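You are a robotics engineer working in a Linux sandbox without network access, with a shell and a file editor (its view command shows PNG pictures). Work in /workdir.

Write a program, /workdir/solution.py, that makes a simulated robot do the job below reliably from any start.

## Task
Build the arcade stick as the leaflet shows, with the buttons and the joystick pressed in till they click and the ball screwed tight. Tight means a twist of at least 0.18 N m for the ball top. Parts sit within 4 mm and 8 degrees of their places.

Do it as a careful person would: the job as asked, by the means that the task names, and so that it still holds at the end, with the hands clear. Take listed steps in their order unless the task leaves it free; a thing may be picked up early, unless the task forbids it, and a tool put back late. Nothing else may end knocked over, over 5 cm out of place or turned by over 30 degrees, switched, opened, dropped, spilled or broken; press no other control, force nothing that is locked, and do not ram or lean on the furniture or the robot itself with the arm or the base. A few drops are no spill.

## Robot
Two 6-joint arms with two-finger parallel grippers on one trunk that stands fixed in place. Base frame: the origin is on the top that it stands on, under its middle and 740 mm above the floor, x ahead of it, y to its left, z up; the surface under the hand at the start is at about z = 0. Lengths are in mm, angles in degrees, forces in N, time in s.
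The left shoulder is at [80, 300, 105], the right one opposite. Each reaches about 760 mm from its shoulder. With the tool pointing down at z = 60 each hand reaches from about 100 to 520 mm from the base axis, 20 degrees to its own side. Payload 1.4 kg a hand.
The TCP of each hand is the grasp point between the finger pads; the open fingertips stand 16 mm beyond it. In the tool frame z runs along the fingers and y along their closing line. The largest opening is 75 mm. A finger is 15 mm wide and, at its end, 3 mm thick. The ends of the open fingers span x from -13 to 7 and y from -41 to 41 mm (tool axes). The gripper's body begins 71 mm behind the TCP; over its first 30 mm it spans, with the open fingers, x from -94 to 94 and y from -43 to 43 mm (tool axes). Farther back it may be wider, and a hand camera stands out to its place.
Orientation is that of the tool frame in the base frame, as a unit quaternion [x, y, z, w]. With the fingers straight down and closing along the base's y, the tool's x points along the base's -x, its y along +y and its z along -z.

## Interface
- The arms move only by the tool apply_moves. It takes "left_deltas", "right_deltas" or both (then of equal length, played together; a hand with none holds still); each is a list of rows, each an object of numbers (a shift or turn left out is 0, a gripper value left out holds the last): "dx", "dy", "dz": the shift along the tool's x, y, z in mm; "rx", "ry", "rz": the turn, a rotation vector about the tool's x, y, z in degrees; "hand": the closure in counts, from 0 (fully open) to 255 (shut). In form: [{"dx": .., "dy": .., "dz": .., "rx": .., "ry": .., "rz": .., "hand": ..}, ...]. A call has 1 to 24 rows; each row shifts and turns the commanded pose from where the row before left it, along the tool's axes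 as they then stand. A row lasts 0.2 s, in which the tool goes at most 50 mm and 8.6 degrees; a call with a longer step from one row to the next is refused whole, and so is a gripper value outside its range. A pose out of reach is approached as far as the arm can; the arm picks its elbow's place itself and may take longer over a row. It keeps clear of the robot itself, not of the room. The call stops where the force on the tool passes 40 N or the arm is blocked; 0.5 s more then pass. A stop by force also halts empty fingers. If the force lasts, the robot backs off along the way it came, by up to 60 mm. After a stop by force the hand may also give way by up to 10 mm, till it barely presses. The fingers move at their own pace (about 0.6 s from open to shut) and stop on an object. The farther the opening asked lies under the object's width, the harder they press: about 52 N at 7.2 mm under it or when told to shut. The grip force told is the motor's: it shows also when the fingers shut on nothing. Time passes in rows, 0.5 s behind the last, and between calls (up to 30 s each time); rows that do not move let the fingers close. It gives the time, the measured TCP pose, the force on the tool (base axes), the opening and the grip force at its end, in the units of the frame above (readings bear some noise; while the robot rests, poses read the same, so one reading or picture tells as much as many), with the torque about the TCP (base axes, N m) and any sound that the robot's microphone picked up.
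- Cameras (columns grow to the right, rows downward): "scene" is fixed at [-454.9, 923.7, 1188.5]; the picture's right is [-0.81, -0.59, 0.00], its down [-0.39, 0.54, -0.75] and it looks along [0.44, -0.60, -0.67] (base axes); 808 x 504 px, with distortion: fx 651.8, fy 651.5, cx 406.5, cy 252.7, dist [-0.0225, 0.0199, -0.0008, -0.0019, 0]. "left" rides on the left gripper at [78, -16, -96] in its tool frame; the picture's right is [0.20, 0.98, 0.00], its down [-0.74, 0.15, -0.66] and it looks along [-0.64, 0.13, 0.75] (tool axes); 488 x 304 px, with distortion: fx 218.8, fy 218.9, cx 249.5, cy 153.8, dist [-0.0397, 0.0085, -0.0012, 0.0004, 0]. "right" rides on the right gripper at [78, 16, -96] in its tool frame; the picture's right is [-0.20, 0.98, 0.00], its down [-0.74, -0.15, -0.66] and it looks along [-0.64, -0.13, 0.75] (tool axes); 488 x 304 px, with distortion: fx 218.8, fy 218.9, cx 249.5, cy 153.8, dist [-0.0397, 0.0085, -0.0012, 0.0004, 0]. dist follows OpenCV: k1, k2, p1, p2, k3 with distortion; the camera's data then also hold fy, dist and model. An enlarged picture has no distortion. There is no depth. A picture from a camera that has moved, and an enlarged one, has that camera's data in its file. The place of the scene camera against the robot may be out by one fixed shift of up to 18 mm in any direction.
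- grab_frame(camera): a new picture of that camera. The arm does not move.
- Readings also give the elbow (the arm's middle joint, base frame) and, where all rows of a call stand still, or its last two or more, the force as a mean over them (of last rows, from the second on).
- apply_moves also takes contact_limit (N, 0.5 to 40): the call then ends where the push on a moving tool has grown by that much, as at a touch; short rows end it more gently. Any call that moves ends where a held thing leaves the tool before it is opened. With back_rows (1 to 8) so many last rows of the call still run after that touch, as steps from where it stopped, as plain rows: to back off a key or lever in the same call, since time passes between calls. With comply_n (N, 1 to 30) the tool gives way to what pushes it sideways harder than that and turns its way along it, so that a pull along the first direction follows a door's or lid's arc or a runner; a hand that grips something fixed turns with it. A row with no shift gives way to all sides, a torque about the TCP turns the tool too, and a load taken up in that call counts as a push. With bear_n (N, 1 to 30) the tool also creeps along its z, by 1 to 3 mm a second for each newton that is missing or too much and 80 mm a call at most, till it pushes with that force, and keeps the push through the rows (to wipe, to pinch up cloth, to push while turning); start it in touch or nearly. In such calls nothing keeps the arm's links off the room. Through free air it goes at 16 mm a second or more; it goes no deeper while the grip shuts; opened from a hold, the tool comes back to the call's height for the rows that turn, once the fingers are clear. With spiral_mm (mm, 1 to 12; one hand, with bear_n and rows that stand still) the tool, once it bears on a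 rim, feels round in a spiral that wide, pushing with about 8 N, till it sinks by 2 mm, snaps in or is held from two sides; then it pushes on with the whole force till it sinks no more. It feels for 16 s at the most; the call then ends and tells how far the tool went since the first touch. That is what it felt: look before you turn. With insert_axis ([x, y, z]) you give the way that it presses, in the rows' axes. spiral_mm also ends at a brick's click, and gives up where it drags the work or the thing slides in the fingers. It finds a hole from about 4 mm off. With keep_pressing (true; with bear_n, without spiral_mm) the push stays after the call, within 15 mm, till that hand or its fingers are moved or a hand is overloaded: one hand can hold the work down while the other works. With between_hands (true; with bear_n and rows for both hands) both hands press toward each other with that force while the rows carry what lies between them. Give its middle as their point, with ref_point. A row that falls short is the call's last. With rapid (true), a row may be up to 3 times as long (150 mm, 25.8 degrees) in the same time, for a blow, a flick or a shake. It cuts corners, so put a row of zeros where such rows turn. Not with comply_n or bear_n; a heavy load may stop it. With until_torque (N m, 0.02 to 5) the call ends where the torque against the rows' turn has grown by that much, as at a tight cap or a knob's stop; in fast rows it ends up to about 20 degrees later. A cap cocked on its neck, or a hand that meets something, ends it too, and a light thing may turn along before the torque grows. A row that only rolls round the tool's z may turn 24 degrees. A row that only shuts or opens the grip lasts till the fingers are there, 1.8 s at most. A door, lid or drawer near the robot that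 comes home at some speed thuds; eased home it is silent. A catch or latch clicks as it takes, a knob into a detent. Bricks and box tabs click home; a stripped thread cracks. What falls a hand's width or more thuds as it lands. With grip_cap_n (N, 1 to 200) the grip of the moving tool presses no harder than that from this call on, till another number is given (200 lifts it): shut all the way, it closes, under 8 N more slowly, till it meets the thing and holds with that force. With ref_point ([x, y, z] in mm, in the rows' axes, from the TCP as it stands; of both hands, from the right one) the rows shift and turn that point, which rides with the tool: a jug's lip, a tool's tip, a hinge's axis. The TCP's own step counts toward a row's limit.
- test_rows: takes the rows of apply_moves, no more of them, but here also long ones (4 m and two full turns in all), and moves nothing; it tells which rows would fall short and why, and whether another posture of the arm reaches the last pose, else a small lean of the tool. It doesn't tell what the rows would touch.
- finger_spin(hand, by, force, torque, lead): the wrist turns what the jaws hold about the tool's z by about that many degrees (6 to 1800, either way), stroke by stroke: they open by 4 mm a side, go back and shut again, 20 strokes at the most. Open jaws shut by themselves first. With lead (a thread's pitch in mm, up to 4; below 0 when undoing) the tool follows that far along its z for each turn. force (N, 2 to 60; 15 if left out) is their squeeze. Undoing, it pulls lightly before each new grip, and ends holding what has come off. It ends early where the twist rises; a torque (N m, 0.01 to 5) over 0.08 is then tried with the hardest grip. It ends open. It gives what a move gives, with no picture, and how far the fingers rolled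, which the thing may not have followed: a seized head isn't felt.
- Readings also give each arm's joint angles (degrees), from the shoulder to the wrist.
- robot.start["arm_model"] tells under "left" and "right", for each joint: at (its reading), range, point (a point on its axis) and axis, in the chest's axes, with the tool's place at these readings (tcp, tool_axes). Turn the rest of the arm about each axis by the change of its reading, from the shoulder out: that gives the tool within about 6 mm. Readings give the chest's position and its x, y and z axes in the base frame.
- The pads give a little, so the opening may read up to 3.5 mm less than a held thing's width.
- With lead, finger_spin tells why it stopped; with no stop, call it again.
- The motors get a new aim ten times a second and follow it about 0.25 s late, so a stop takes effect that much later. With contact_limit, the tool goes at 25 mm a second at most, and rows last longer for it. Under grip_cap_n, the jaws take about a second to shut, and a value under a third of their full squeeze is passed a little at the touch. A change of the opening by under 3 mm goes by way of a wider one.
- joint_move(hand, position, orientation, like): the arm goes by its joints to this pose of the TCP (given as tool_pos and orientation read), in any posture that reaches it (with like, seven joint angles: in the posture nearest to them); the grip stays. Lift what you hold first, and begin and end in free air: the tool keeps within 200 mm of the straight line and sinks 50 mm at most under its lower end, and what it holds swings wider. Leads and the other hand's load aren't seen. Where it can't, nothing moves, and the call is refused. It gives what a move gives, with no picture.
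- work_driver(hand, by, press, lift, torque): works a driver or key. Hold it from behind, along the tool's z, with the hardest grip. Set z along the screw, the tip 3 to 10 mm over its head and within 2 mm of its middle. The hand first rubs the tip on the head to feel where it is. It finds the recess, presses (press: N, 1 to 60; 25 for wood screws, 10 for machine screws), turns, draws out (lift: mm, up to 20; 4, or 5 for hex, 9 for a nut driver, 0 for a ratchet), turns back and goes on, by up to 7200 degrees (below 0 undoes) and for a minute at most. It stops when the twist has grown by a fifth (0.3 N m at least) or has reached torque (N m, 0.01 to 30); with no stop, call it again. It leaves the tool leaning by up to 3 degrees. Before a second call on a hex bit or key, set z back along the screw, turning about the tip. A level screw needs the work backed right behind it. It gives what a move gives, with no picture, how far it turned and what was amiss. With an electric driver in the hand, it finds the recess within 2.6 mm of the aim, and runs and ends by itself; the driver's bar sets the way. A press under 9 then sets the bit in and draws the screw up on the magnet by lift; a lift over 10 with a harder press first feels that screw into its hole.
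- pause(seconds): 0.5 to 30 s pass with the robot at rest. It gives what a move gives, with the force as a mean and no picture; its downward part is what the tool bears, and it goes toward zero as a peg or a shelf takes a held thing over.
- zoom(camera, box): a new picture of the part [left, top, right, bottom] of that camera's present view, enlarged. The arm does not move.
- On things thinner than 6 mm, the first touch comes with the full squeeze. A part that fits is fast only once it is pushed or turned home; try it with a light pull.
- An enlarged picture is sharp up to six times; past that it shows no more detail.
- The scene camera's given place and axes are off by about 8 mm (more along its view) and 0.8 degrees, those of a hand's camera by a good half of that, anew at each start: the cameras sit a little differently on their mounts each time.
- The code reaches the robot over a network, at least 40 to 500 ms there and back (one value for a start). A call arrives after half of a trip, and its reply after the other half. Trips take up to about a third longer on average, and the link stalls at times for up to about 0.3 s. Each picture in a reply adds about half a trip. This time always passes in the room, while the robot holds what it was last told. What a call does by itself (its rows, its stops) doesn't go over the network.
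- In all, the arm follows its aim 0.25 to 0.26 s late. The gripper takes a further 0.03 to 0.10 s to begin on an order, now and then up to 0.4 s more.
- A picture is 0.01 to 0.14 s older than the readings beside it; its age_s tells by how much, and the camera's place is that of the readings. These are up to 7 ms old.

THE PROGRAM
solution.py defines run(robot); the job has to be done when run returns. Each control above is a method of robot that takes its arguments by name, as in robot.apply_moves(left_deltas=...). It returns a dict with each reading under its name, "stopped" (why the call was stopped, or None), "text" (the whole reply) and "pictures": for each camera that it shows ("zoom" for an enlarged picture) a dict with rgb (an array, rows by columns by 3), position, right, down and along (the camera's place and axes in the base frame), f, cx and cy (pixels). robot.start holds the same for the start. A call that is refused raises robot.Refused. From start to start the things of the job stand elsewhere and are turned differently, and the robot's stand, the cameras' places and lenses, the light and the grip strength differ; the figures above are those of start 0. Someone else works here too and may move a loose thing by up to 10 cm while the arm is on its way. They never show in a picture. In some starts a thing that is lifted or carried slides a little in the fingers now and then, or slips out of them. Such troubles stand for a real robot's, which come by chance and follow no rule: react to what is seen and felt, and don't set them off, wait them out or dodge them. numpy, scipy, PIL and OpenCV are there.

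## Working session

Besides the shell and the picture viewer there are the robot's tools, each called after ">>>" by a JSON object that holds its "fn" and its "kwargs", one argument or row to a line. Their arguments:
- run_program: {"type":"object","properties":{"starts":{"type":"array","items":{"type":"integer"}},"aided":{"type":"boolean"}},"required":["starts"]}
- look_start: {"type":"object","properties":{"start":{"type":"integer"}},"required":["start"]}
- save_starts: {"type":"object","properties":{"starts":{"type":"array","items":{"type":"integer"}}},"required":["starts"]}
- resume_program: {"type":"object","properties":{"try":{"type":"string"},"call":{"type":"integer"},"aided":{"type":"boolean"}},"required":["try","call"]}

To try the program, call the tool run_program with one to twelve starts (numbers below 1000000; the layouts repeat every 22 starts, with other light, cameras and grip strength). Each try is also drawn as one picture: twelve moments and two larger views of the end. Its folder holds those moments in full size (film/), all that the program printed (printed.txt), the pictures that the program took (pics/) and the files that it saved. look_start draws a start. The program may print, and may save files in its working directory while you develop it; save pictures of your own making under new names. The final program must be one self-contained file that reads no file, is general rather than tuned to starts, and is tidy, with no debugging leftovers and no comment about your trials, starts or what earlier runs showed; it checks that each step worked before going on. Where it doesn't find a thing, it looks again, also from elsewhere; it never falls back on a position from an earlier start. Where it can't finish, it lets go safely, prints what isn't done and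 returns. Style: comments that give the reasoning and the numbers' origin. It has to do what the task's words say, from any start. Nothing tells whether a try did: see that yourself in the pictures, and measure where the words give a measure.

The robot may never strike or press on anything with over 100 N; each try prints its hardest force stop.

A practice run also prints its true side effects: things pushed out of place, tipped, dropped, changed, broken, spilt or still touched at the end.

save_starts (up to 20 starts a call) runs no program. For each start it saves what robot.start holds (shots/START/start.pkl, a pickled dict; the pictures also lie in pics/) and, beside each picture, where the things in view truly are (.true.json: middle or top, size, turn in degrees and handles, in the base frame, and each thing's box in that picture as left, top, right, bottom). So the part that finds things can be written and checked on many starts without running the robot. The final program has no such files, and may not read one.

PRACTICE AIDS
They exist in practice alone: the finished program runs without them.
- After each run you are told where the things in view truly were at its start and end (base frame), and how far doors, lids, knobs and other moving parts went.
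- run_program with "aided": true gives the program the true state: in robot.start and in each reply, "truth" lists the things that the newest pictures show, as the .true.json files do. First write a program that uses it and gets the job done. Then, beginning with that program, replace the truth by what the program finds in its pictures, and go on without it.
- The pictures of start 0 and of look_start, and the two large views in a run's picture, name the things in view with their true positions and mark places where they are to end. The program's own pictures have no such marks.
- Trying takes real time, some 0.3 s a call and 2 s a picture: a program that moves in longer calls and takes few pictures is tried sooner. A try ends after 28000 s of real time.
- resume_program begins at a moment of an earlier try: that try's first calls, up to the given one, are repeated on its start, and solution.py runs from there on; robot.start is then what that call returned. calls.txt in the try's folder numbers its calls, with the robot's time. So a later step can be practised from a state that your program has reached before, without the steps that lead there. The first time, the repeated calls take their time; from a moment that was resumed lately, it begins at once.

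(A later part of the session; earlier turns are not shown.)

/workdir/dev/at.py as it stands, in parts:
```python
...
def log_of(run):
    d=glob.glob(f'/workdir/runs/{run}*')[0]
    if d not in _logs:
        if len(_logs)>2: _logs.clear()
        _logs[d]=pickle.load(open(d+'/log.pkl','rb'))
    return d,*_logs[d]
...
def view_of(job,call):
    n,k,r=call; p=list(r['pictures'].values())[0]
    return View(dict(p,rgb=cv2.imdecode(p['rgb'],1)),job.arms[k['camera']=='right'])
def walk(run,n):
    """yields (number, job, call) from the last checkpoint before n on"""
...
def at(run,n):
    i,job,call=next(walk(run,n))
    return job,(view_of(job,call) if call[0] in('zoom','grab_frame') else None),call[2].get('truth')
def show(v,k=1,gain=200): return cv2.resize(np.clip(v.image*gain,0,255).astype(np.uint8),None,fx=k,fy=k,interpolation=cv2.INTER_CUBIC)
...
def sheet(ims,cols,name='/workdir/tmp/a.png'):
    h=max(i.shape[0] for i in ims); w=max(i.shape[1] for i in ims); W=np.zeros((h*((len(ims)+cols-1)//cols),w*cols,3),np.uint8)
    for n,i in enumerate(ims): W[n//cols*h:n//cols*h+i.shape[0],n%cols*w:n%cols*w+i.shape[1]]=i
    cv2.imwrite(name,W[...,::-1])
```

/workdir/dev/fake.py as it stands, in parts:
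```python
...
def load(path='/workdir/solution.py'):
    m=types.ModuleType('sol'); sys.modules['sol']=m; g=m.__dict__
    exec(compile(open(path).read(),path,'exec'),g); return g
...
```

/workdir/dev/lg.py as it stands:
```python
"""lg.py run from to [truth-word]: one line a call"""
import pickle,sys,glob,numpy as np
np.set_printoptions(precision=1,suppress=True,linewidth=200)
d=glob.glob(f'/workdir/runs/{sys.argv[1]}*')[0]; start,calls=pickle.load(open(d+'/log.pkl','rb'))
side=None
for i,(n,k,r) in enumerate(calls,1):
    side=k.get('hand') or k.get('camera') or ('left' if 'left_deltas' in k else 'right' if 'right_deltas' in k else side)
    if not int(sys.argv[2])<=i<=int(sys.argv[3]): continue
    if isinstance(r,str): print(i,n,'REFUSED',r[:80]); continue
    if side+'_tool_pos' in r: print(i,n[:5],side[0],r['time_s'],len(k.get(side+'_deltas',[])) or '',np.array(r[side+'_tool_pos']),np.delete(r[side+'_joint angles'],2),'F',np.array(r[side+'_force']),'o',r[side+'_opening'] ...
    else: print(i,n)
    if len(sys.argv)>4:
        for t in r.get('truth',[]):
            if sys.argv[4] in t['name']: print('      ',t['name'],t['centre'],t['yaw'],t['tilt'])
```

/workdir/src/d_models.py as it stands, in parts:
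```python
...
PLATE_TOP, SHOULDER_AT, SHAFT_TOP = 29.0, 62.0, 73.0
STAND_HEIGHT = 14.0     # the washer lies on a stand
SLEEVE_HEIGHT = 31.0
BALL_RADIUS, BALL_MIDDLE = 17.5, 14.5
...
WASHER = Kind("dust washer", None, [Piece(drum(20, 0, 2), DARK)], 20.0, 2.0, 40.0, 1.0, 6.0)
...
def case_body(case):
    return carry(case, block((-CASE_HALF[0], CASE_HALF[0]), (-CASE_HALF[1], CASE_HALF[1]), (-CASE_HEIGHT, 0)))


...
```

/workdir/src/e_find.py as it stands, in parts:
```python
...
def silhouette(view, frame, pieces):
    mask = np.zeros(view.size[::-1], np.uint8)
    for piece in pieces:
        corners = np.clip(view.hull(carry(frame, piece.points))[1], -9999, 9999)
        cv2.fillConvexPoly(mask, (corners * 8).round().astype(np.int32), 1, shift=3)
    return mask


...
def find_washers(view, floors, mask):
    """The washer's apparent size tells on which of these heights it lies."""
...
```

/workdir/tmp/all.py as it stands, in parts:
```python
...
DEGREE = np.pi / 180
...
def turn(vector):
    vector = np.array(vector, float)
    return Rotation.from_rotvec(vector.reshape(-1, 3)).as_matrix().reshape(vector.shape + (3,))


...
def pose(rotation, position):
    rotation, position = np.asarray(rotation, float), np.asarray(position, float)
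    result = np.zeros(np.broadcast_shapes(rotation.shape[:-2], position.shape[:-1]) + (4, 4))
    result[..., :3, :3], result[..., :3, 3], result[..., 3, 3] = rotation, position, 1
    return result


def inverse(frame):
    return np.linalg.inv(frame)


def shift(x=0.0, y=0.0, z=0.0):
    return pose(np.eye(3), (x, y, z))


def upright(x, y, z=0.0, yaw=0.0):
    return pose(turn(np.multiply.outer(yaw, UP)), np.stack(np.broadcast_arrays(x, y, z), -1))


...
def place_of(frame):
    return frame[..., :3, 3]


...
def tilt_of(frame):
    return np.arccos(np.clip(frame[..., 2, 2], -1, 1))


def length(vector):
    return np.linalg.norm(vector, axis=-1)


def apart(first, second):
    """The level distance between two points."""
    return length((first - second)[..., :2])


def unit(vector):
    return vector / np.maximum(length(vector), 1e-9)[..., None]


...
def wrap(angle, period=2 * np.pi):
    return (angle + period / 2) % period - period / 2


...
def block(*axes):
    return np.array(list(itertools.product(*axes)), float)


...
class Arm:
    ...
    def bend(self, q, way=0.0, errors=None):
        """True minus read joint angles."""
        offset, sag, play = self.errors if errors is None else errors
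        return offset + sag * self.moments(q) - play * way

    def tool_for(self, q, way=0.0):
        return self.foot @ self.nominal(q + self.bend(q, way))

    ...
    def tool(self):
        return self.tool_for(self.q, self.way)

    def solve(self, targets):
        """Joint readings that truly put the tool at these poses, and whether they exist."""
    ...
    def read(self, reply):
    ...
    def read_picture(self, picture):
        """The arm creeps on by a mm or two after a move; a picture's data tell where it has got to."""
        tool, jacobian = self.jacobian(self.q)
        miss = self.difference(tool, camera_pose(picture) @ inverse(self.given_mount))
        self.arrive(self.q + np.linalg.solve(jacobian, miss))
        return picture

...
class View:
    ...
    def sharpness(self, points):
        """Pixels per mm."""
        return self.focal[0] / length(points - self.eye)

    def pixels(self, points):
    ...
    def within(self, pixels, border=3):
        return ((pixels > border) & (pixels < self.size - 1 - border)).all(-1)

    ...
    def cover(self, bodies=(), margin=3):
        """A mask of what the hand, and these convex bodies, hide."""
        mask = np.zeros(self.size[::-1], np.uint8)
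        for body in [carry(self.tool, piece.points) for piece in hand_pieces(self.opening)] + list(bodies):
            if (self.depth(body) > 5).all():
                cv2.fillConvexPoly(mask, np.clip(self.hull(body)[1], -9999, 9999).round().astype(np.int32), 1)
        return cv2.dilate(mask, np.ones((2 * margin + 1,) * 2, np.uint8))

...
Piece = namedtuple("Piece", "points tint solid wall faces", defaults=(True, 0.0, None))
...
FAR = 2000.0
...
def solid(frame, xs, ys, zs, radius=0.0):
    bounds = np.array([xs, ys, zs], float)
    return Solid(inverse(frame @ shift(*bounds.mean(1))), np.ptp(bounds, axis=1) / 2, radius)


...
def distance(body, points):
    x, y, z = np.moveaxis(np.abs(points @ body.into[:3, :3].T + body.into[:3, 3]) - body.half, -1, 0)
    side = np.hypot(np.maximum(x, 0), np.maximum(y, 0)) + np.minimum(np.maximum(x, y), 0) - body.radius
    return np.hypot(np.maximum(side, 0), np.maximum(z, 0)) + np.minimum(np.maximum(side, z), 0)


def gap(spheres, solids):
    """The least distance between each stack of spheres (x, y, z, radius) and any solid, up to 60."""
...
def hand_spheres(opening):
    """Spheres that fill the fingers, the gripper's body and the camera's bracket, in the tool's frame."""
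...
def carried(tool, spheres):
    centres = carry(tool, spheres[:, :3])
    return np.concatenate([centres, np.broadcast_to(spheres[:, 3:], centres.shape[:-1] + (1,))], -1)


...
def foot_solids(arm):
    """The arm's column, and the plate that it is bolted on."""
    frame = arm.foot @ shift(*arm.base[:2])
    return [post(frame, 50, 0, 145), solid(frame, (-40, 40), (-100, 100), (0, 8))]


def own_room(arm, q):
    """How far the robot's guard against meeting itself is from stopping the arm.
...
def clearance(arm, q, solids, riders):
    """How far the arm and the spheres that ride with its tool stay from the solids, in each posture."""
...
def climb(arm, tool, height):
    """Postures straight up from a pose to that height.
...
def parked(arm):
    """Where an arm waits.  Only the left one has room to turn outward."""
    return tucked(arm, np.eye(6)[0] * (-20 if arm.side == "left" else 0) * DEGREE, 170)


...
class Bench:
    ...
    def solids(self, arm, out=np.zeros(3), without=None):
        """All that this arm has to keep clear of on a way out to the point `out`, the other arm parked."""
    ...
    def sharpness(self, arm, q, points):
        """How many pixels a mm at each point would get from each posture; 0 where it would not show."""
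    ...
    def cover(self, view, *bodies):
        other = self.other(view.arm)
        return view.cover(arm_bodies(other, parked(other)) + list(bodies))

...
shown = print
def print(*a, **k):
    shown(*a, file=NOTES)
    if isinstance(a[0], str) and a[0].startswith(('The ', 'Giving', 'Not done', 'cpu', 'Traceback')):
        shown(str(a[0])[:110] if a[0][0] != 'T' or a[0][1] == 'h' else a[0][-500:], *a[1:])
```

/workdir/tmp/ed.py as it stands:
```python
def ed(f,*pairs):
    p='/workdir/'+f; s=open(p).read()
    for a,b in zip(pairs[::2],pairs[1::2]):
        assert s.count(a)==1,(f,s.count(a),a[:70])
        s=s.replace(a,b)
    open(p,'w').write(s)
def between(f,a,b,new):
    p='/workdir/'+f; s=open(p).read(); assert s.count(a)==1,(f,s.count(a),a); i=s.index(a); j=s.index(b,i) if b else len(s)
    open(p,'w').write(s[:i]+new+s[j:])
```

```bash
cd /workdir; cat > tmp/x.py <<'EOF'
exec(open('dev/at.py').read())
for run in ('025_start72','025_start75'):
    d,start,calls=log_of(run); last={}
    for i,(n,k,r) in enumerate(calls,1):
        if isinstance(r,str): continue
        for t in r.get('truth',[]):
            if 'rest' in t['name'] or 'boot' in t['name']:
                key=(t['name'],tuple(np.round(np.array(t['centre'])/8)),t['tilt']>20)
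                if key not in last: last[key]=1; shown(run,i,{a:b for a,b in t.items() if 'box' not in a})
ims=[]
for run,ns in(('025_start72',(329,335,349)),):
    for n in ns:
        job,v,T=at(run,n); ims.append(show(v))
sheet(ims,2)
EOF
python3 tmp/x.py | cut -c1-220 | head -30; awk '/--- dust washer right 2.8/{f=1} f{print}' runs/025_start75/notes.txt | grep -v -E "search|stops so far" | cut -c1-150 | head -22
```

```text
025_start72 7 {'name': 'washer rest', 'centre': [275.0, -17.0, 7.0], 'size': [36.0, 24.0, 14.0], 'yaw': -96.0, 'tilt': 0, 'foot_top_z': [0.0, 14.0]}
025_start72 23 {'name': 'boot stick', 'centre': [367.0, 119.0, 29.0], 'size': [18.0, 8.0, 47.0], 'yaw': -90.0, 'tilt': 0, 'foot_top_z': [5.0, 52.0]}
025_start72 332 {'name': 'washer rest', 'centre': [310.0, -164.0, 113.0], 'size': [36.0, 24.0, 14.0], 'yaw': -41.0, 'tilt': 0, 'foot_top_z': [106.0, 120.0]}
025_start72 334 {'name': 'washer rest', 'centre': [307.0, -166.0, 104.0], 'size': [36.0, 24.0, 14.0], 'yaw': -41.0, 'tilt': 0, 'foot_top_z': [97.0, 111.0]}
025_start72 362 {'name': 'washer rest', 'centre': [309.0, -169.0, 136.0], 'size': [36.0, 24.0, 14.0], 'yaw': -48.0, 'tilt': 22, 'foot_top_z': [123.0, 149.0]}
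025_start72 372 {'name': 'washer rest', 'centre': [305.0, -164.0, 105.0], 'size': [36.0, 24.0, 14.0], 'yaw': -139.0, 'tilt': 8, 'foot_top_z': [96.0, 114.0]}
025_start72 378 {'name': 'washer rest', 'centre': [292.0, -146.0, 63.0], 'size': [36.0, 24.0, 14.0], 'yaw': -160.0, 'tilt': 7, 'foot_top_z': [54.0, 73.0]}
025_start75 6 {'name': 'washer rest', 'centre': [341.0, -48.0, 7.0], 'size': [36.0, 24.0, 14.0], 'yaw': -77.0, 'tilt': 0, 'foot_top_z': [0.0, 14.0]}
025_start75 361 {'name': 'washer rest', 'centre': [188.0, -302.0, 112.0], 'size': [36.0, 24.0, 14.0], 'yaw': -76.0, 'tilt': 1, 'foot_top_z': [105.0, 119.0]}
025_start75 363 {'name': 'washer rest', 'centre': [187.0, -301.0, 104.0], 'size': [36.0, 24.0, 14.0], 'yaw': -76.0, 'tilt': 1, 'foot_top_z': [97.0, 112.0]}
025_start75 367 {'name': 'washer rest', 'centre': [186.0, -304.0, 102.0], 'size': [36.0, 24.0, 14.0], 'yaw': -71.0, 'tilt': 21, 'foot_top_z': [88.0, 116.0]}
025_start75 370 {'name': 'washer rest', 'centre': [184.0, -307.0, 100.0], 'size': [36.0, 24.0, 14.0], 'yaw': -61.0, 'tilt': 26, 'foot_top_z': [85.0, 115.0]}
025_start75 375 {'name': 'washer rest', 'centre': [170.0, -332.0, 65.0], 'size': [36.0, 24.0, 14.0], 'yaw': -14.0, 'tilt': 95, 'foot_top_z': [52.0, 78.0]}
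025_start75 486 {'name': 'boot stick', 'centre': [367.0, 119.0, 29.0], 'size': [18.0, 8.0, 47.0], 'yaw': -90.0, 'tilt': 0, 'foot_top_z': [5.0, 52.0]}
 537.3 [351] --- dust washer right 2.8 True [326.4 -48.1  15. ] pitch 0 tilt 0
 541.5 [354] seen [-0.  -1.1 -0.8] [ 0.3  0.2 -0.8] 2.3 0.93
 550.8 [360] gripped [ 1.2 -0.3  0.5  0.2  0.   0.1] 38.6 F [-0.5 -0.6  0.5]
 554.7 [362] held 0.95 n 37 [-1.5 -1.5 -0.8 -0.   0.1  0. ]
 554.7 [362] case [-0.5 -0.4  0.4  0.1 -0.1  0. ] F [2.5 1.8 1.9]
dev: short 8.1 [ 0.2 -0.6 11.2] [ 0.1 -0.2  1.4 -2.5  0.2  0. ]
 556.7 [364] held 0.95 n 61 [-0.   0.   0.1  0.6 -0.6 -0. ]
 556.7 [364] case [-0.7  0.8 -0.4  0.2  0.1  0.2] F [ 0.2 -0.6 11.2]
 556.7 [364] seen [-5.3 -1.6 56.3  0.4  0.5 -0.3] F [ 0.2 -0.6 11.2]
 566.6 [374] trimmed [-8.9 -6.9 50.4 -8.2  9.3  0.3] F [-1.4 -3.6  6.5]
 568.7 [376] sunk [-20.7 -11.8  28.3 -14.8  30.6   1.7] F [ 0.5 -0.8  4.4]
 576.9 [378] lowered [-19.1  -0.1   9.4  -0.1   3.9  -0.6] F [-0.7 -0.9  1.8]
 579.8 [380] case [-1.9  0.8 -0.8  0.1  0.4  0.2] F [-1.2 -1.2 -1.4]
 579.8 [380] seated 0.10 n 9 [-1.4  0.4  3.7  0.1 -0.2 -0. ]
The dust washer: it is not in its seat.
 579.8 [380] SETBACK
dev: short 6.8 [-2.8  1.6 -2.2] [-0.4 -0.7 -0.1  0.4  1.3 -0. ]
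dev: short 6.4 [ 1.9 -0.7  1.3] [-0.5  0.4  0.1  0.4  1.1 -0.6]
dev: short 6.0 [ 2.1 -1.1  1.9] [0.1 0.2 0.9 0.1 0.7 0.5]
dev: short 8.3 [ 0.7 -0.4  0.9] [0.3 0.2 1.1 0.3 0.6 0.3]
dev: short 10.9 [-2.7 -1.8 -2. ] [-0.  -0.3 -1.5  0.8  1.7 -0.8]
dev: short 7.4 [ 0.8 -0.2  0. ] [-0.2 -0.1  0.7  0.5  1.4 -0.2]
```

View /workdir/tmp/a.png

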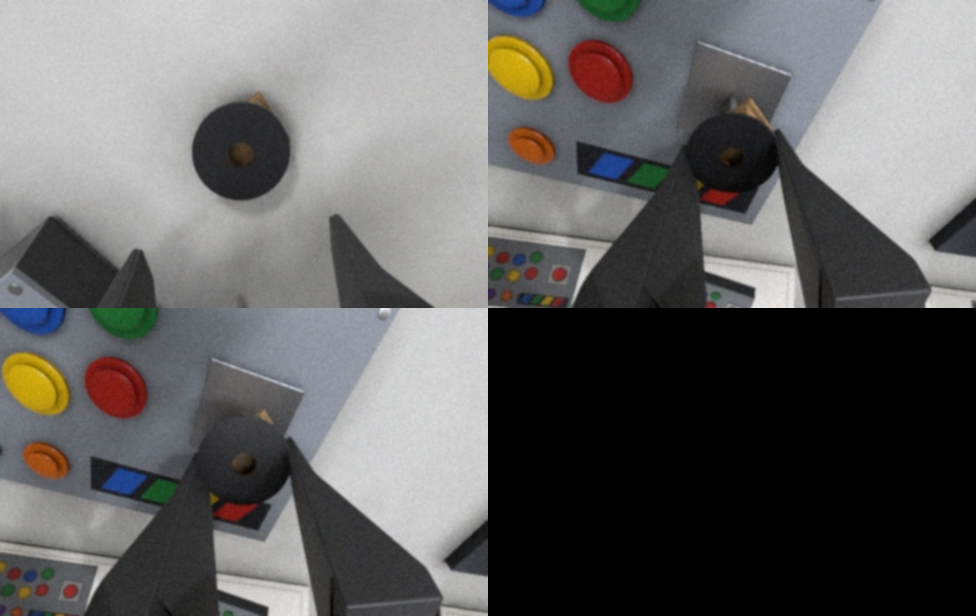

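```bash
cd /workdir; grep -n -B7 -A12 "^The green" runs/025_start75/notes.txt | grep -v "stops so far" | cut -c1-170; echo =====; awk '/--- shaft sleeve/{f=1} f{print}' runs/025_start72/notes.txt | grep -v search | cut -c1-150 | head -12; grep -A12 -- "--- blue button right 2[0-9]" runs/025_start72/notes.txt | cut -c1-150; grep -h "dev: short" runs/025*/notes.txt | awk '{print int($3)}' | sort -n | uniq -c | tr '\n' ';'
```

```text
100- 356.5 [221] held 1.00 n 33 [-0.4 -0.3  1.2 -0.3 -0.5 -0. ]
101- 356.5 [221] case [-1.  -0.3 -0.6  0.3 -0.3  0.1] F [0.  0.6 1.4]
102- 358.5 [223] held 0.92 n 58 [-0.5  0.3  1.1  0.4  0.7  0. ]
103- 358.5 [223] case [-1.4  0.  -0.3  0.5 -0.2 -0.1] F [0.4 0.3 0.9]
104- 358.5 [223] seen [-0.2  1.1 28.8 -0.3 -0.1  0.1] F [0.4 0.3 0.9]
105- 362.5 [227] trimmed [-0.1  1.2 25.7 -1.1  0.   0.1] F [ 0.1  0.3 -0.1]
107:The green button: the right arm was stopped: stopped (right hand): the force on the tool passed its limit at 40 N (the readings are from after the stop); the commande
108- 363.7 [228] SETBACK
112- 370.4 [232] held 0.91 n 30 [ 1.3  0.7 -2.9  0.9 -1.2 -0. ]
113- 370.4 [232] case [-1.3 -0.5 -0.1 -0.2  0.  -0. ] F [-1.1 -0.9  1.7]
115- 372.2 [234] held 0.86 n 55 [-1.1 -0.6  2.4 -1.5  1.7  0. ]
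116- 372.2 [234] case [-1.8 -0.3 -0.   0.1  0.1  0.1] F [ 0.2 -0.8  1.5]
117- 372.2 [234] seen [-0.1 -0.2 29.2 -2.   0.5 -0.1] F [ 0.2 -0.8  1.5]
=====
 896.0 [535] --- shaft sleeve right 8.7 True [ 125.9 -230.6   15.5] pitch 19 tilt 0
 907.1 [539] seen [-2.   2.6 -2.4] [-0.1  0.1 -2.4] 2.1 0.85
dev: short 8.2 [-0.1 -1.6 10.6] [ 0.   0.1  1.3 -2.7 -0.2 -0.4]
The shaft sleeve: the hand does not get to it.
 915.5 [546] SETBACK
dev: short 8.5 [-0.7  1.2 -1.5] [-0.1 -1.1 -1.6  1.6  1.2  0.1]
 918.1 [547] --- shaft sleeve right 13.8 True [ 124.  -228.1   15.5] pitch 19 tilt 0
The shaft sleeve: the right arm has no free way to [ 141. -228.  100.].
 918.1 [547] SETBACK
 922.0 [548] --- shaft sleeve left 16.8 False [ 124.  -228.1   15.5] pitch 42 tilt 0
The shaft sleeve: the right arm has no free way to [ 230. -296.  175.].
 922.0 [548] SETBACK
     22 6;     14 7;     11 8;     11 9;     10 10;      6 11;      7 12;      4 13;      2 14;      2 15;      1 17;
```

```bash
cd /workdir; python3 dev/lg.py 025_start75 225 231 | cut -c1-200; python3 - <<'EOF'
import pickle
s,c=pickle.load(open('/workdir/runs/025_start75/log.pkl','rb')); print(c[227][2]['text'][:700]); print([ (t['centre'],t['tilt']) for n in (226,227,228) for t in c[n][2]['truth'] if 'green' in t['name']])
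EOF
python3 dev/lg.py 025_start72 535 548 sleeve | cut -c1-200; grep -- "--- blue" runs/025_start72/notes.txt
```

```text
225 pause r 360.6  [ 268.6 -340.    80.1] [-13.6  -4.2 118.6  63.7  87.4   3.3] F [-1.4  0.5  0.1] o 32.1  
226 joint r 361.4  [ 267.9 -339.7   80.5] [-13.6  -4.2 118.6  64.   87.4   3.3] F [ 0.1  0.7 -0.7] o 32.1  
227 pause r 362.5  [ 267.5 -339.7   80.7] [-13.6  -4.2 118.6  64.1  87.4   3.3] F [ 0.6  1.1 -0.4] o 32.1  
228 joint r 363.7  [ 266.6 -339.7   68. ] [-13.5  -0.2 118.4  64.   87.6   3.4] F [ 1.4 -0.2  3.6] o 32.1  stopped (right hand): the force on the tool passed its limit
229 joint r 364.5  [ 266.5 -339.7   68.1] [-13.5  -0.2 118.4  64.1  87.6   3.4] F [1.  0.2 2.3] o 32.1  
230 apply r 367.1 9 [ 265.7 -338.2  117.9] [-13.2  -2.2 108.9  75.4  87.6   3.5] F [-0.1  0.2 -1.6] o 32.1  
231 apply r 370.4 13 [ 267.1 -336.3   97.7] [ -2.9  -9.2 118.8  68.   87.9 -46.1] F [-1.1 -0.9  1.7] o 32.1  
time_s: 363.7
left_tool_pos: [218.7, 355.0, 176.2]
left_orientation: [-0.176, 0.971, 0.019, 0.163]
left_force: [-0.1, 0.1, 0.4]
left_torque: [-0.02, 0.01, -0.01]
left_opening: 75.1
left_grasp_force: 0.2
left_joint angles: [-20.3, -28.8, 0.0, 113.8, 76.1, 88.9, 0.4]
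left_elbow: [-40.0, 263.0, 336.0]
right_tool_pos: [266.6, -339.7, 68.0]
right_orientation: [0.147, 0.989, 0.023, -0.018]
right_force: [1.4, -0.2, 3.6]
right_torque: [-0.07, 0.0, 0.06]
right_opening: 32.1
right_grasp_force: 58.1
right_joint angles: [-13.5, -0.2, 0.0, 118.4, 64.0, 87.6, 3.4]
right_elbow: [79.0, -304.0, 369.1]
chest position: [-0.2, 0.0, 104.9]
chest axes: [[1.0, 0.0, 0.0], [0.0, 1.0, 0.0], [0.0, 0.0, 1.0]]
stops so 
[([350.0, -283.0, 45.0], 0), ([267.0, -338.0, 70.0], 1), ([350.0, -283.0, 45.0], 0), ([265.0, -338.0, 58.0], 4), ([350.0, -283.0, 45.0], 0), ([265.0, -338.0, 58.0], 4)]
535 grab_frame
       shaft sleeve [121.0, -227.0, 16.0] 91.0 0
536 apply r 903.8 24 [ 243.7 -236.6  168.2] [ 19.2 -18.7 109.4  76.   87.5 -10.3] F [-0.5  0.7 -1.5] o 29.9  
       shaft sleeve [121.0, -227.0, 16.0] 91.0 0
537 apply r 907.1 14 [ 141.7 -230.7  105.8] [ 19.8  -9.3 125.3  84.9  81.8  18.6] F [ 1.3 -0.3  0.9] o 29.9  
       shaft sleeve [121.0, -227.0, 16.0] 91.0 0
538 grab_frame
       shaft sleeve [121.0, -227.0, 16.0] 91.0 0
539 zoom
       shaft sleeve [121.0, -227.0, 16.0] 91.0 0
540 apply r 910.0 9 [ 120.4 -230.9   40.3] [ 22.3  -7.  139.9  68.9  81.4  21.5] F [-0.1 -1.6 10.6] o 30.2  
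       shaft sleeve [121.0, -227.0, 16.0] 91.0 0
541 joint r 910.8  [ 120.  -231.9   39.9] [ 22.9  -6.7 139.9  69.   82.   22. ] F [-1.3 -3.  15.8] o 30.2  
       shaft sleeve [121.0, -227.0, 16.0] 91.0 0
542 pause r 911.8  [ 119.9 -231.9   40. ] [ 22.9  -6.7 139.9  69.1  82.   22. ] F [-0.7 -2.5 16. ] o 30.2  
       shaft sleeve [121.0, -227.0, 16.0] 91.0 0
543 joint r 912.6  [ 120.  -231.9   39.8] [ 22.9  -5.8 139.6  69.2  82.1  22. ] F [-0.6 -3.2 23.9] o 30.2  
       shaft sleeve [121.0, -227.0, 16.0] 91.0 0
544 pause r 913.7  [ 120.  -231.9   39.8] [ 22.9  -5.8 139.6  69.2  82.1  22. ] F [-1.1 -1.9 24.5] o 30.2  
       shaft sleeve [121.0, -227.0, 16.0] 91.0 0
545 joint r 914.5  [ 119.3 -233.    40.7] [ 23.3  -5.  139.2  69.8  82.5  22.2] F [-0.4 -3.2 25.7] o 30.2  
       shaft sleeve [121.0, -227.0, 16.0] 91.0 0
546 pause r 915.5  [ 119.  -233.2   40.6] [ 23.3  -5.  139.2  69.8  82.6  22.2] F [-0.3 -4.3 23.8] o 30.2  
       shaft sleeve [121.0, -227.0, 16.0] 91.0 0
547 apply r 918.1 9 [ 115.3 -230.9   63. ] [ 22.  -11.  137.5  75.   80.2  20.1] F [-0.7  1.2 -1.5] o 40.0  
       shaft sleeve [121.0, -227.0, 16.0] 91.0 0
548 apply r 922.0 4 [ 115.5 -230.5   63.1] [ 22.  -11.  137.5  75.   80.   20.1] F [0.1 0.3 1.2] o 50.2  
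       shaft sleeve [121.0, -227.0, 16.0] 91.0 0
 284.1 [176] --- blue button right 3.3 True [ 464.  -461.7   15. ] pitch 0 tilt 0
 344.5 [218] --- blue button right 11.5 True [ 168.3 -300.4   15. ] pitch 0 tilt 0
```

```bash
cd /workdir; cat > tmp/x.py <<'EOF'
exec(open('dev/at.py').read())
job,v,T=at('025_start72',540); arm=job.arms[1]; b=job.bench
shown(arm.tool, np.degrees(arm.q), arm.errors[0]/DEGREE, arm.foot)
H=hand_spheres(30); S=b.solids(arm)
sp=carried(arm.tool,H)
for n,s in enumerate(S+foot_solids(arm)):
    d=distance(s,sp[:,:3])-sp[:,3]
    if d.min()<25: shown(n-len(S),s.half.round(),place_of(inverse(s.into)).round(),round(d.min()),H[d.argmin()].round())
shown('own',own_room(arm,arm.q), 'cam',place_of(arm.tool@arm.mount), arm.torque)
ims=[show(at('025_start72',n)[1]) for n in (535,538)]
im=cv2.imread(sorted(glob.glob('runs/025_start72/film/*'))[-1])[...,::-1]; shown(im.shape,len(glob.glob('runs/025_start72/film/*')))
ims.append(cv2.resize(im[100:404,250:738],None,fx=1,fy=1))
sheet(ims,2)
EOF
python3 tmp/x.py; ls runs/025_start72/film
```

```text
[[  -0.94    0.     -0.34  124.6 ]
 [   0.01    1.     -0.01 -229.74]
 [   0.34   -0.02   -0.94   35.2 ]
 [   0.      0.      0.      1.  ]] [ 22.3   -7.   139.93  68.94  81.36  21.53] [ 1.24 -0.17 -0.32 -2.06  1.05  1.17] [[ 1.   -0.   -0.02 -2.02]
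 [-0.    1.   -0.   -0.48]
 [ 0.02  0.    1.   -1.36]
 [ 0.    0.    0.    1.  ]]
-27 [140.  88.  26.] [ 314. -253.   26.] 7 [-72. -28. -58.  12.]
-26 [ 0.  0. 16.] [ 126. -231.   16.] 6 [ -5. -17.   8.   2.]
-10 [ 0.  0. 15.] [ 268. -233.   45.] 25 [-79.   0. -86.  15.]
1 [ 40. 100.   4.] [  58. -300.    3.] 21 [ 6. 16. 15.  1.]
own 1.2394312726093943 cam [  91.87 -214.01  144.85] [-0.12 -1.33 -0.06]
(400, 640, 3) 12
00_0s.png
01_42s.png
02_72s.png
03_127s.png
04_184s.png
05_232s.png
06_321s.png
07_401s.png
08_551s.png
09_762s.png
10_849s.png
11_945s.png
```

View /workdir/runs/025_start72/film.png

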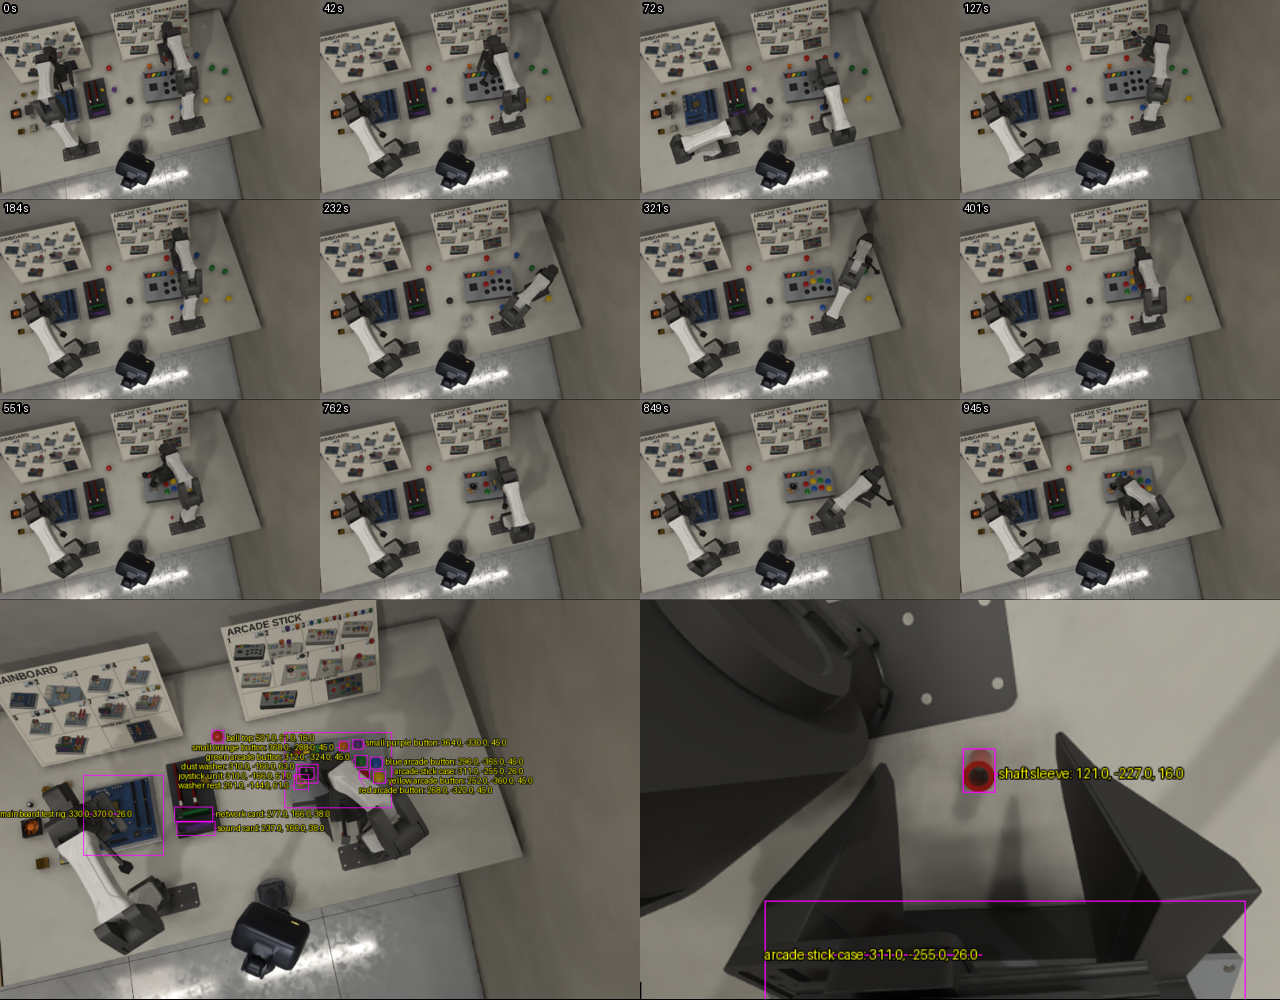

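```bash
cd /workdir; cat > tmp/x.py <<'EOF'
exec(open('dev/at.py').read())
job,v,T=at('025_start72',548); arm=job.arms[1]; b=job.bench
H=hand_spheres(50); S=b.solids(arm); goal=parked(arm)
rise=np.vstack([arm.q,climb(arm,arm.tool,108)]); shown(np.degrees(rise), place_of(arm.tool_for(rise)), own_room(arm,rise), clearance(arm,rise,S,H))
sw=np.linspace(rise[-1],goal,12); unknown=[solid(np.eye(4),(-FAR,FAR),(-FAR,FAR),(-FAR,70))]
shown(place_of(arm.tool_for(sw)).T, own_room(arm,sw), clearance(arm,sw,S,H), gap(carried(arm.tool_for(sw),H),unknown))
EOF
python3 tmp/x.py
```

```text
[[ 21.99 -11.03 137.49  75.04  80.03  20.09]] [[ 118.82 -229.05   57.6 ]] [-2.31] [-2.31]
[[ 118.82  132.88  146.5   159.54  171.9   183.45  194.08  203.69  212.16  219.42  225.38  229.96]
 [-229.05 -230.58 -233.18 -236.82 -241.46 -247.06 -253.54 -260.83 -268.86 -277.52 -286.72 -296.35]
 [  57.6    64.34   71.97   80.45   89.76   99.87  110.74  122.33  134.61  147.51  160.99  175.  ]] [-2.31  6.51 13.21 20.13 20.83 21.81 23.07 24.61 26.41 28.46 30.75 33.25] [-2.31  6.51 13.21 20.13 20.83 21.81 23.07 24.61 26.41 28.46 30.75 33.25] [-29.48 -23.25 -15.98  -7.69   1.6   11.86  22.92  34.34  46.61  59.66  60.    60.  ]
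```

```bash
cd /workdir; cat > tmp/x.py <<'EOF'
exec(open('dev/at.py').read())
job,v,T=at('025_start67',81); arm=job.arms[0]; b=job.bench
shown(arm.tool, np.degrees(arm.q), arm.errors[0]/DEGREE, tilt_of(arm.tool)/DEGREE)
for dz in (0,-5,-10,-20,-30):
  for tl in (0,-2,-4):
    t=shift(z=dz)@arm.tool@pose(turn([0,tl*DEGREE,0]),np.zeros(3)); q,f=arm.solve(t); shown(dz,tl,round(180-tilt_of(t)/DEGREE),np.degrees(q),f,np.degrees(q+arm.bend(q))[2], length(place_of(arm.tool_for(q)-t)))
EOF
python3 tmp/x.py
```

```text
[[ -0.66   0.7    0.25 380.66]
 [  0.66   0.71  -0.26 -96.12]
 [ -0.36  -0.01  -0.93  94.94]
 [  0.     0.     0.     1.  ]] [49.82 49.51 40.21 69.21 88.69  3.48] [ 0.82 -0.02 -0.23 -0.68  1.96  2.27] 158.80831158074577
0 0 21 [49.71 49.45 40.26 69.13 88.76  3.56] True 40.66480405159327 0.0005111236488669748
0 -2 23 [49.79 45.83 47.18 63.85 88.99  3.59] True 47.593614448045976 0.0005013923091990342
0 -4 25 [49.86 42.78 52.97 59.11 89.23  3.62] True 53.39826486494743 0.0004960344961763886
-5 0 21 [49.72 48.94 42.35 67.55 88.76  3.56] True 42.75739500499123 0.0004964933201816618
-5 -2 23 [49.8  45.51 48.89 62.45 89.    3.6 ] True 49.30366029365102 0.0004908288920788834
-5 -4 25 [49.87 42.58 54.46 57.82 89.23  3.63] True 54.886796223913514 0.0004887852880775431
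-10 0 21 [49.73 48.52 44.27 66.06 88.77  3.57] True 44.678387295162885 0.0004846295687857791
-10 -2 23 [49.81 45.25 50.49 61.11 89.    3.61] True 50.90940878858092 0.00048270869564894805
-10 -4 25 [49.88 42.42 55.87 56.56 89.24  3.64] True 56.300458686769474 0.00048381529075046224
-20 0 21 [49.75 47.89 47.7  63.25 88.78  3.59] True 48.11625059309853 0.0004686318303459999
-20 -2 23 [49.83 44.87 53.43 58.54 89.01  3.63] True 53.85548190962276 0.0004734960581545125
-20 -4 25 [49.9  42.21 58.5  54.14 89.24  3.66] True 58.92919498517235 0.0004804949214981024
-30 0 21 [49.77 47.48 50.72 60.65 88.78  3.61] True 51.133760297077266 0.00046225366614864155
-30 -2 23 [49.85 44.66 56.08 56.11 89.02  3.65] True 56.50482442404843 0.0004732091956252323
-30 -4 25 [49.92 42.14 60.89 51.82 89.25  3.68] True 61.32652535428874 0.000485634172798658
```

```bash
cd /workdir; cat > tmp/e.py <<'EOF'
exec(open('/workdir/tmp/ed.py').read())
ed('src/d_models.py','''STAND_HEIGHT = 14.0     # the washer lies on a stand
''','''STAND_HEIGHT = 14.0     # the washer lies on a loose wooden block
STAND = block((-18, 18), (-12, 12), (0, STAND_HEIGHT))
''')
open('/workdir/src/e_find.py','a').write('''

STAND_YAWS = np.arange(24) * 7.5 * DEGREE


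def stand_hints(view, washer, mask):
    """For each of STAND_YAWS, how well the wood that shows under the washer fits a stand turned that way."""
    red, _, blue = np.moveaxis(view.image, -1, 0)
    # Wood has half as much blue as red; the table and the shadows on it are grey.
    wood = np.clip(((red - blue) / (red + 0.05) - 0.2) / 0.15, -1, 1)
    wood *= (1 - mask) & (1 - silhouette(view, washer, WASHER.pieces))
    shapes = [silhouette(view, upright(*washer[:2, 3], 0, yaw), [Piece(STAND, None)]) for yaw in STAND_YAWS]
    return np.array([wood[shape > 0].sum() for shape in shapes])
''')
EOF
python3 tmp/e.py; cat > tmp/x.py <<'EOF'
exec(open('dev/at.py').read())
TR=pickle.load(open('tmp/truth.pkl','rb'))
for run in ['025_start67','025_start75','025_start72']+[f'022_start{s}' for s in range(45,56)]:
    d,start,calls=log_of(run); t=[t for t in TR[int(run.split('start')[1])%22] if t['name']=='dust washer']
    if not t: continue
    t=t[0]; out=[]; tot=0
    cks=[2]+[int(c.split('ck_')[1][:4])+1 for c in sorted(glob.glob(d+'/ck_*.bin'))][10:11]
    for a in cks:
      for i,job,call in walk(run,a):
        if i>a+(45 if a==2 else 8): break
        if call[0] not in('zoom','grab_frame'): continue
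        job.arm.read_picture(list(call[2]['pictures'].values())[0]); v=view_of(job,call); b=job.bench
        if not v.within(v.pixels(np.array(t['centre']))) or job.arm not in job.calibrated: continue
        mask=b.cover(v,case_body(b.case))
        for k,f in find_washers(v,(0,14),mask):
            if apart(place_of(f),np.array(t['centre']))<25 and f[2,3]>10:
                h=stand_hints(v,f,mask); tot=tot+h; e=lambda h:round(wrap(STAND_YAWS[h.argmax()]/DEGREE-t['yaw'],180))
                out.append('%.1f/%d°:%d(%d)'%(v.sharpness(place_of(f)),np.degrees(np.arccos(unit(v.eye-place_of(f))[2])),e(h),h.max()-h[np.abs(wrap(STAND_YAWS-STAND_YAWS[h.argmax()],np.pi))>.5].max()))
    shown(run,' '.join(out),'=>',e(tot) if out else None)
EOF
time python3 tmp/x.py
```

```text
025_start67 0.6/53°:2(6) => 2
025_start75 0.7/50°:-6(30) 0.6/52°:-13(14) 0.6/47°:2(51) 0.7/47°:2(34) 0.7/55°:10(27) 1.0/18°:62(8) 1.0/24°:2(36) 2.3/23°:2(318) => 2
025_start72 0.8/49°:-2(40) 0.9/22°:6(8) 0.8/48°:-9(53) 0.8/34°:-2(48) 0.9/9°:6(0) 1.1/20°:-2(24) 2.3/20°:-2(238) => -2
022_start45 0.8/1°:78(1) 0.7/49°:-5(30) 0.7/57°:2(45) 1.1/25°:2(56) 2.3/25°:2(345) => 2
022_start46 0.6/43°:64(6) => 64
022_start47 0.5/54°:-10(11) 0.6/56°:12(29) 0.7/30°:5(21) 0.8/49°:5(89) => 5
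022_start48 0.5/58°:-17(8) 0.4/62°:-24(6) 0.5/58°:20(7) 0.6/52°:6(49) 0.5/61°:-17(14) => -2
022_start49 0.7/38°:-2(19) => -2
022_start50 0.8/44°:6(30) 0.5/51°:14(6) 0.8/23°:14(6) 0.8/44°:28(12) 0.8/44°:6(72) 0.8/35°:6(37) 0.8/9°:-2(3) 2.2/58°:6(785) => 6
022_start51 0.9/25°:2(47) => 2
022_start52 0.7/49°:1(29) 1.0/19°:1(35) 0.7/36°:1(75) 0.7/51°:1(71) 0.7/49°:1(9) 0.9/29°:1(52) => 1
022_start53 0.7/49°:-13(19) 0.5/61°:-13(7) 0.6/41°:-6(11) 0.7/37°:2(53) 0.7/51°:-6(43) => -6
022_start54 0.8/33°:4(39) 0.6/39°:20(2) 0.8/30°:-3(56) 0.7/51°:-10(12) => 4
022_start55 0.5/54°:29(5) 0.8/22°:-16(13) 0.8/50°:-8(40) 2.8/50°:-8(361) => -8
real	0m6.420s
user	0m6.231s
sys	0m0.247s
```

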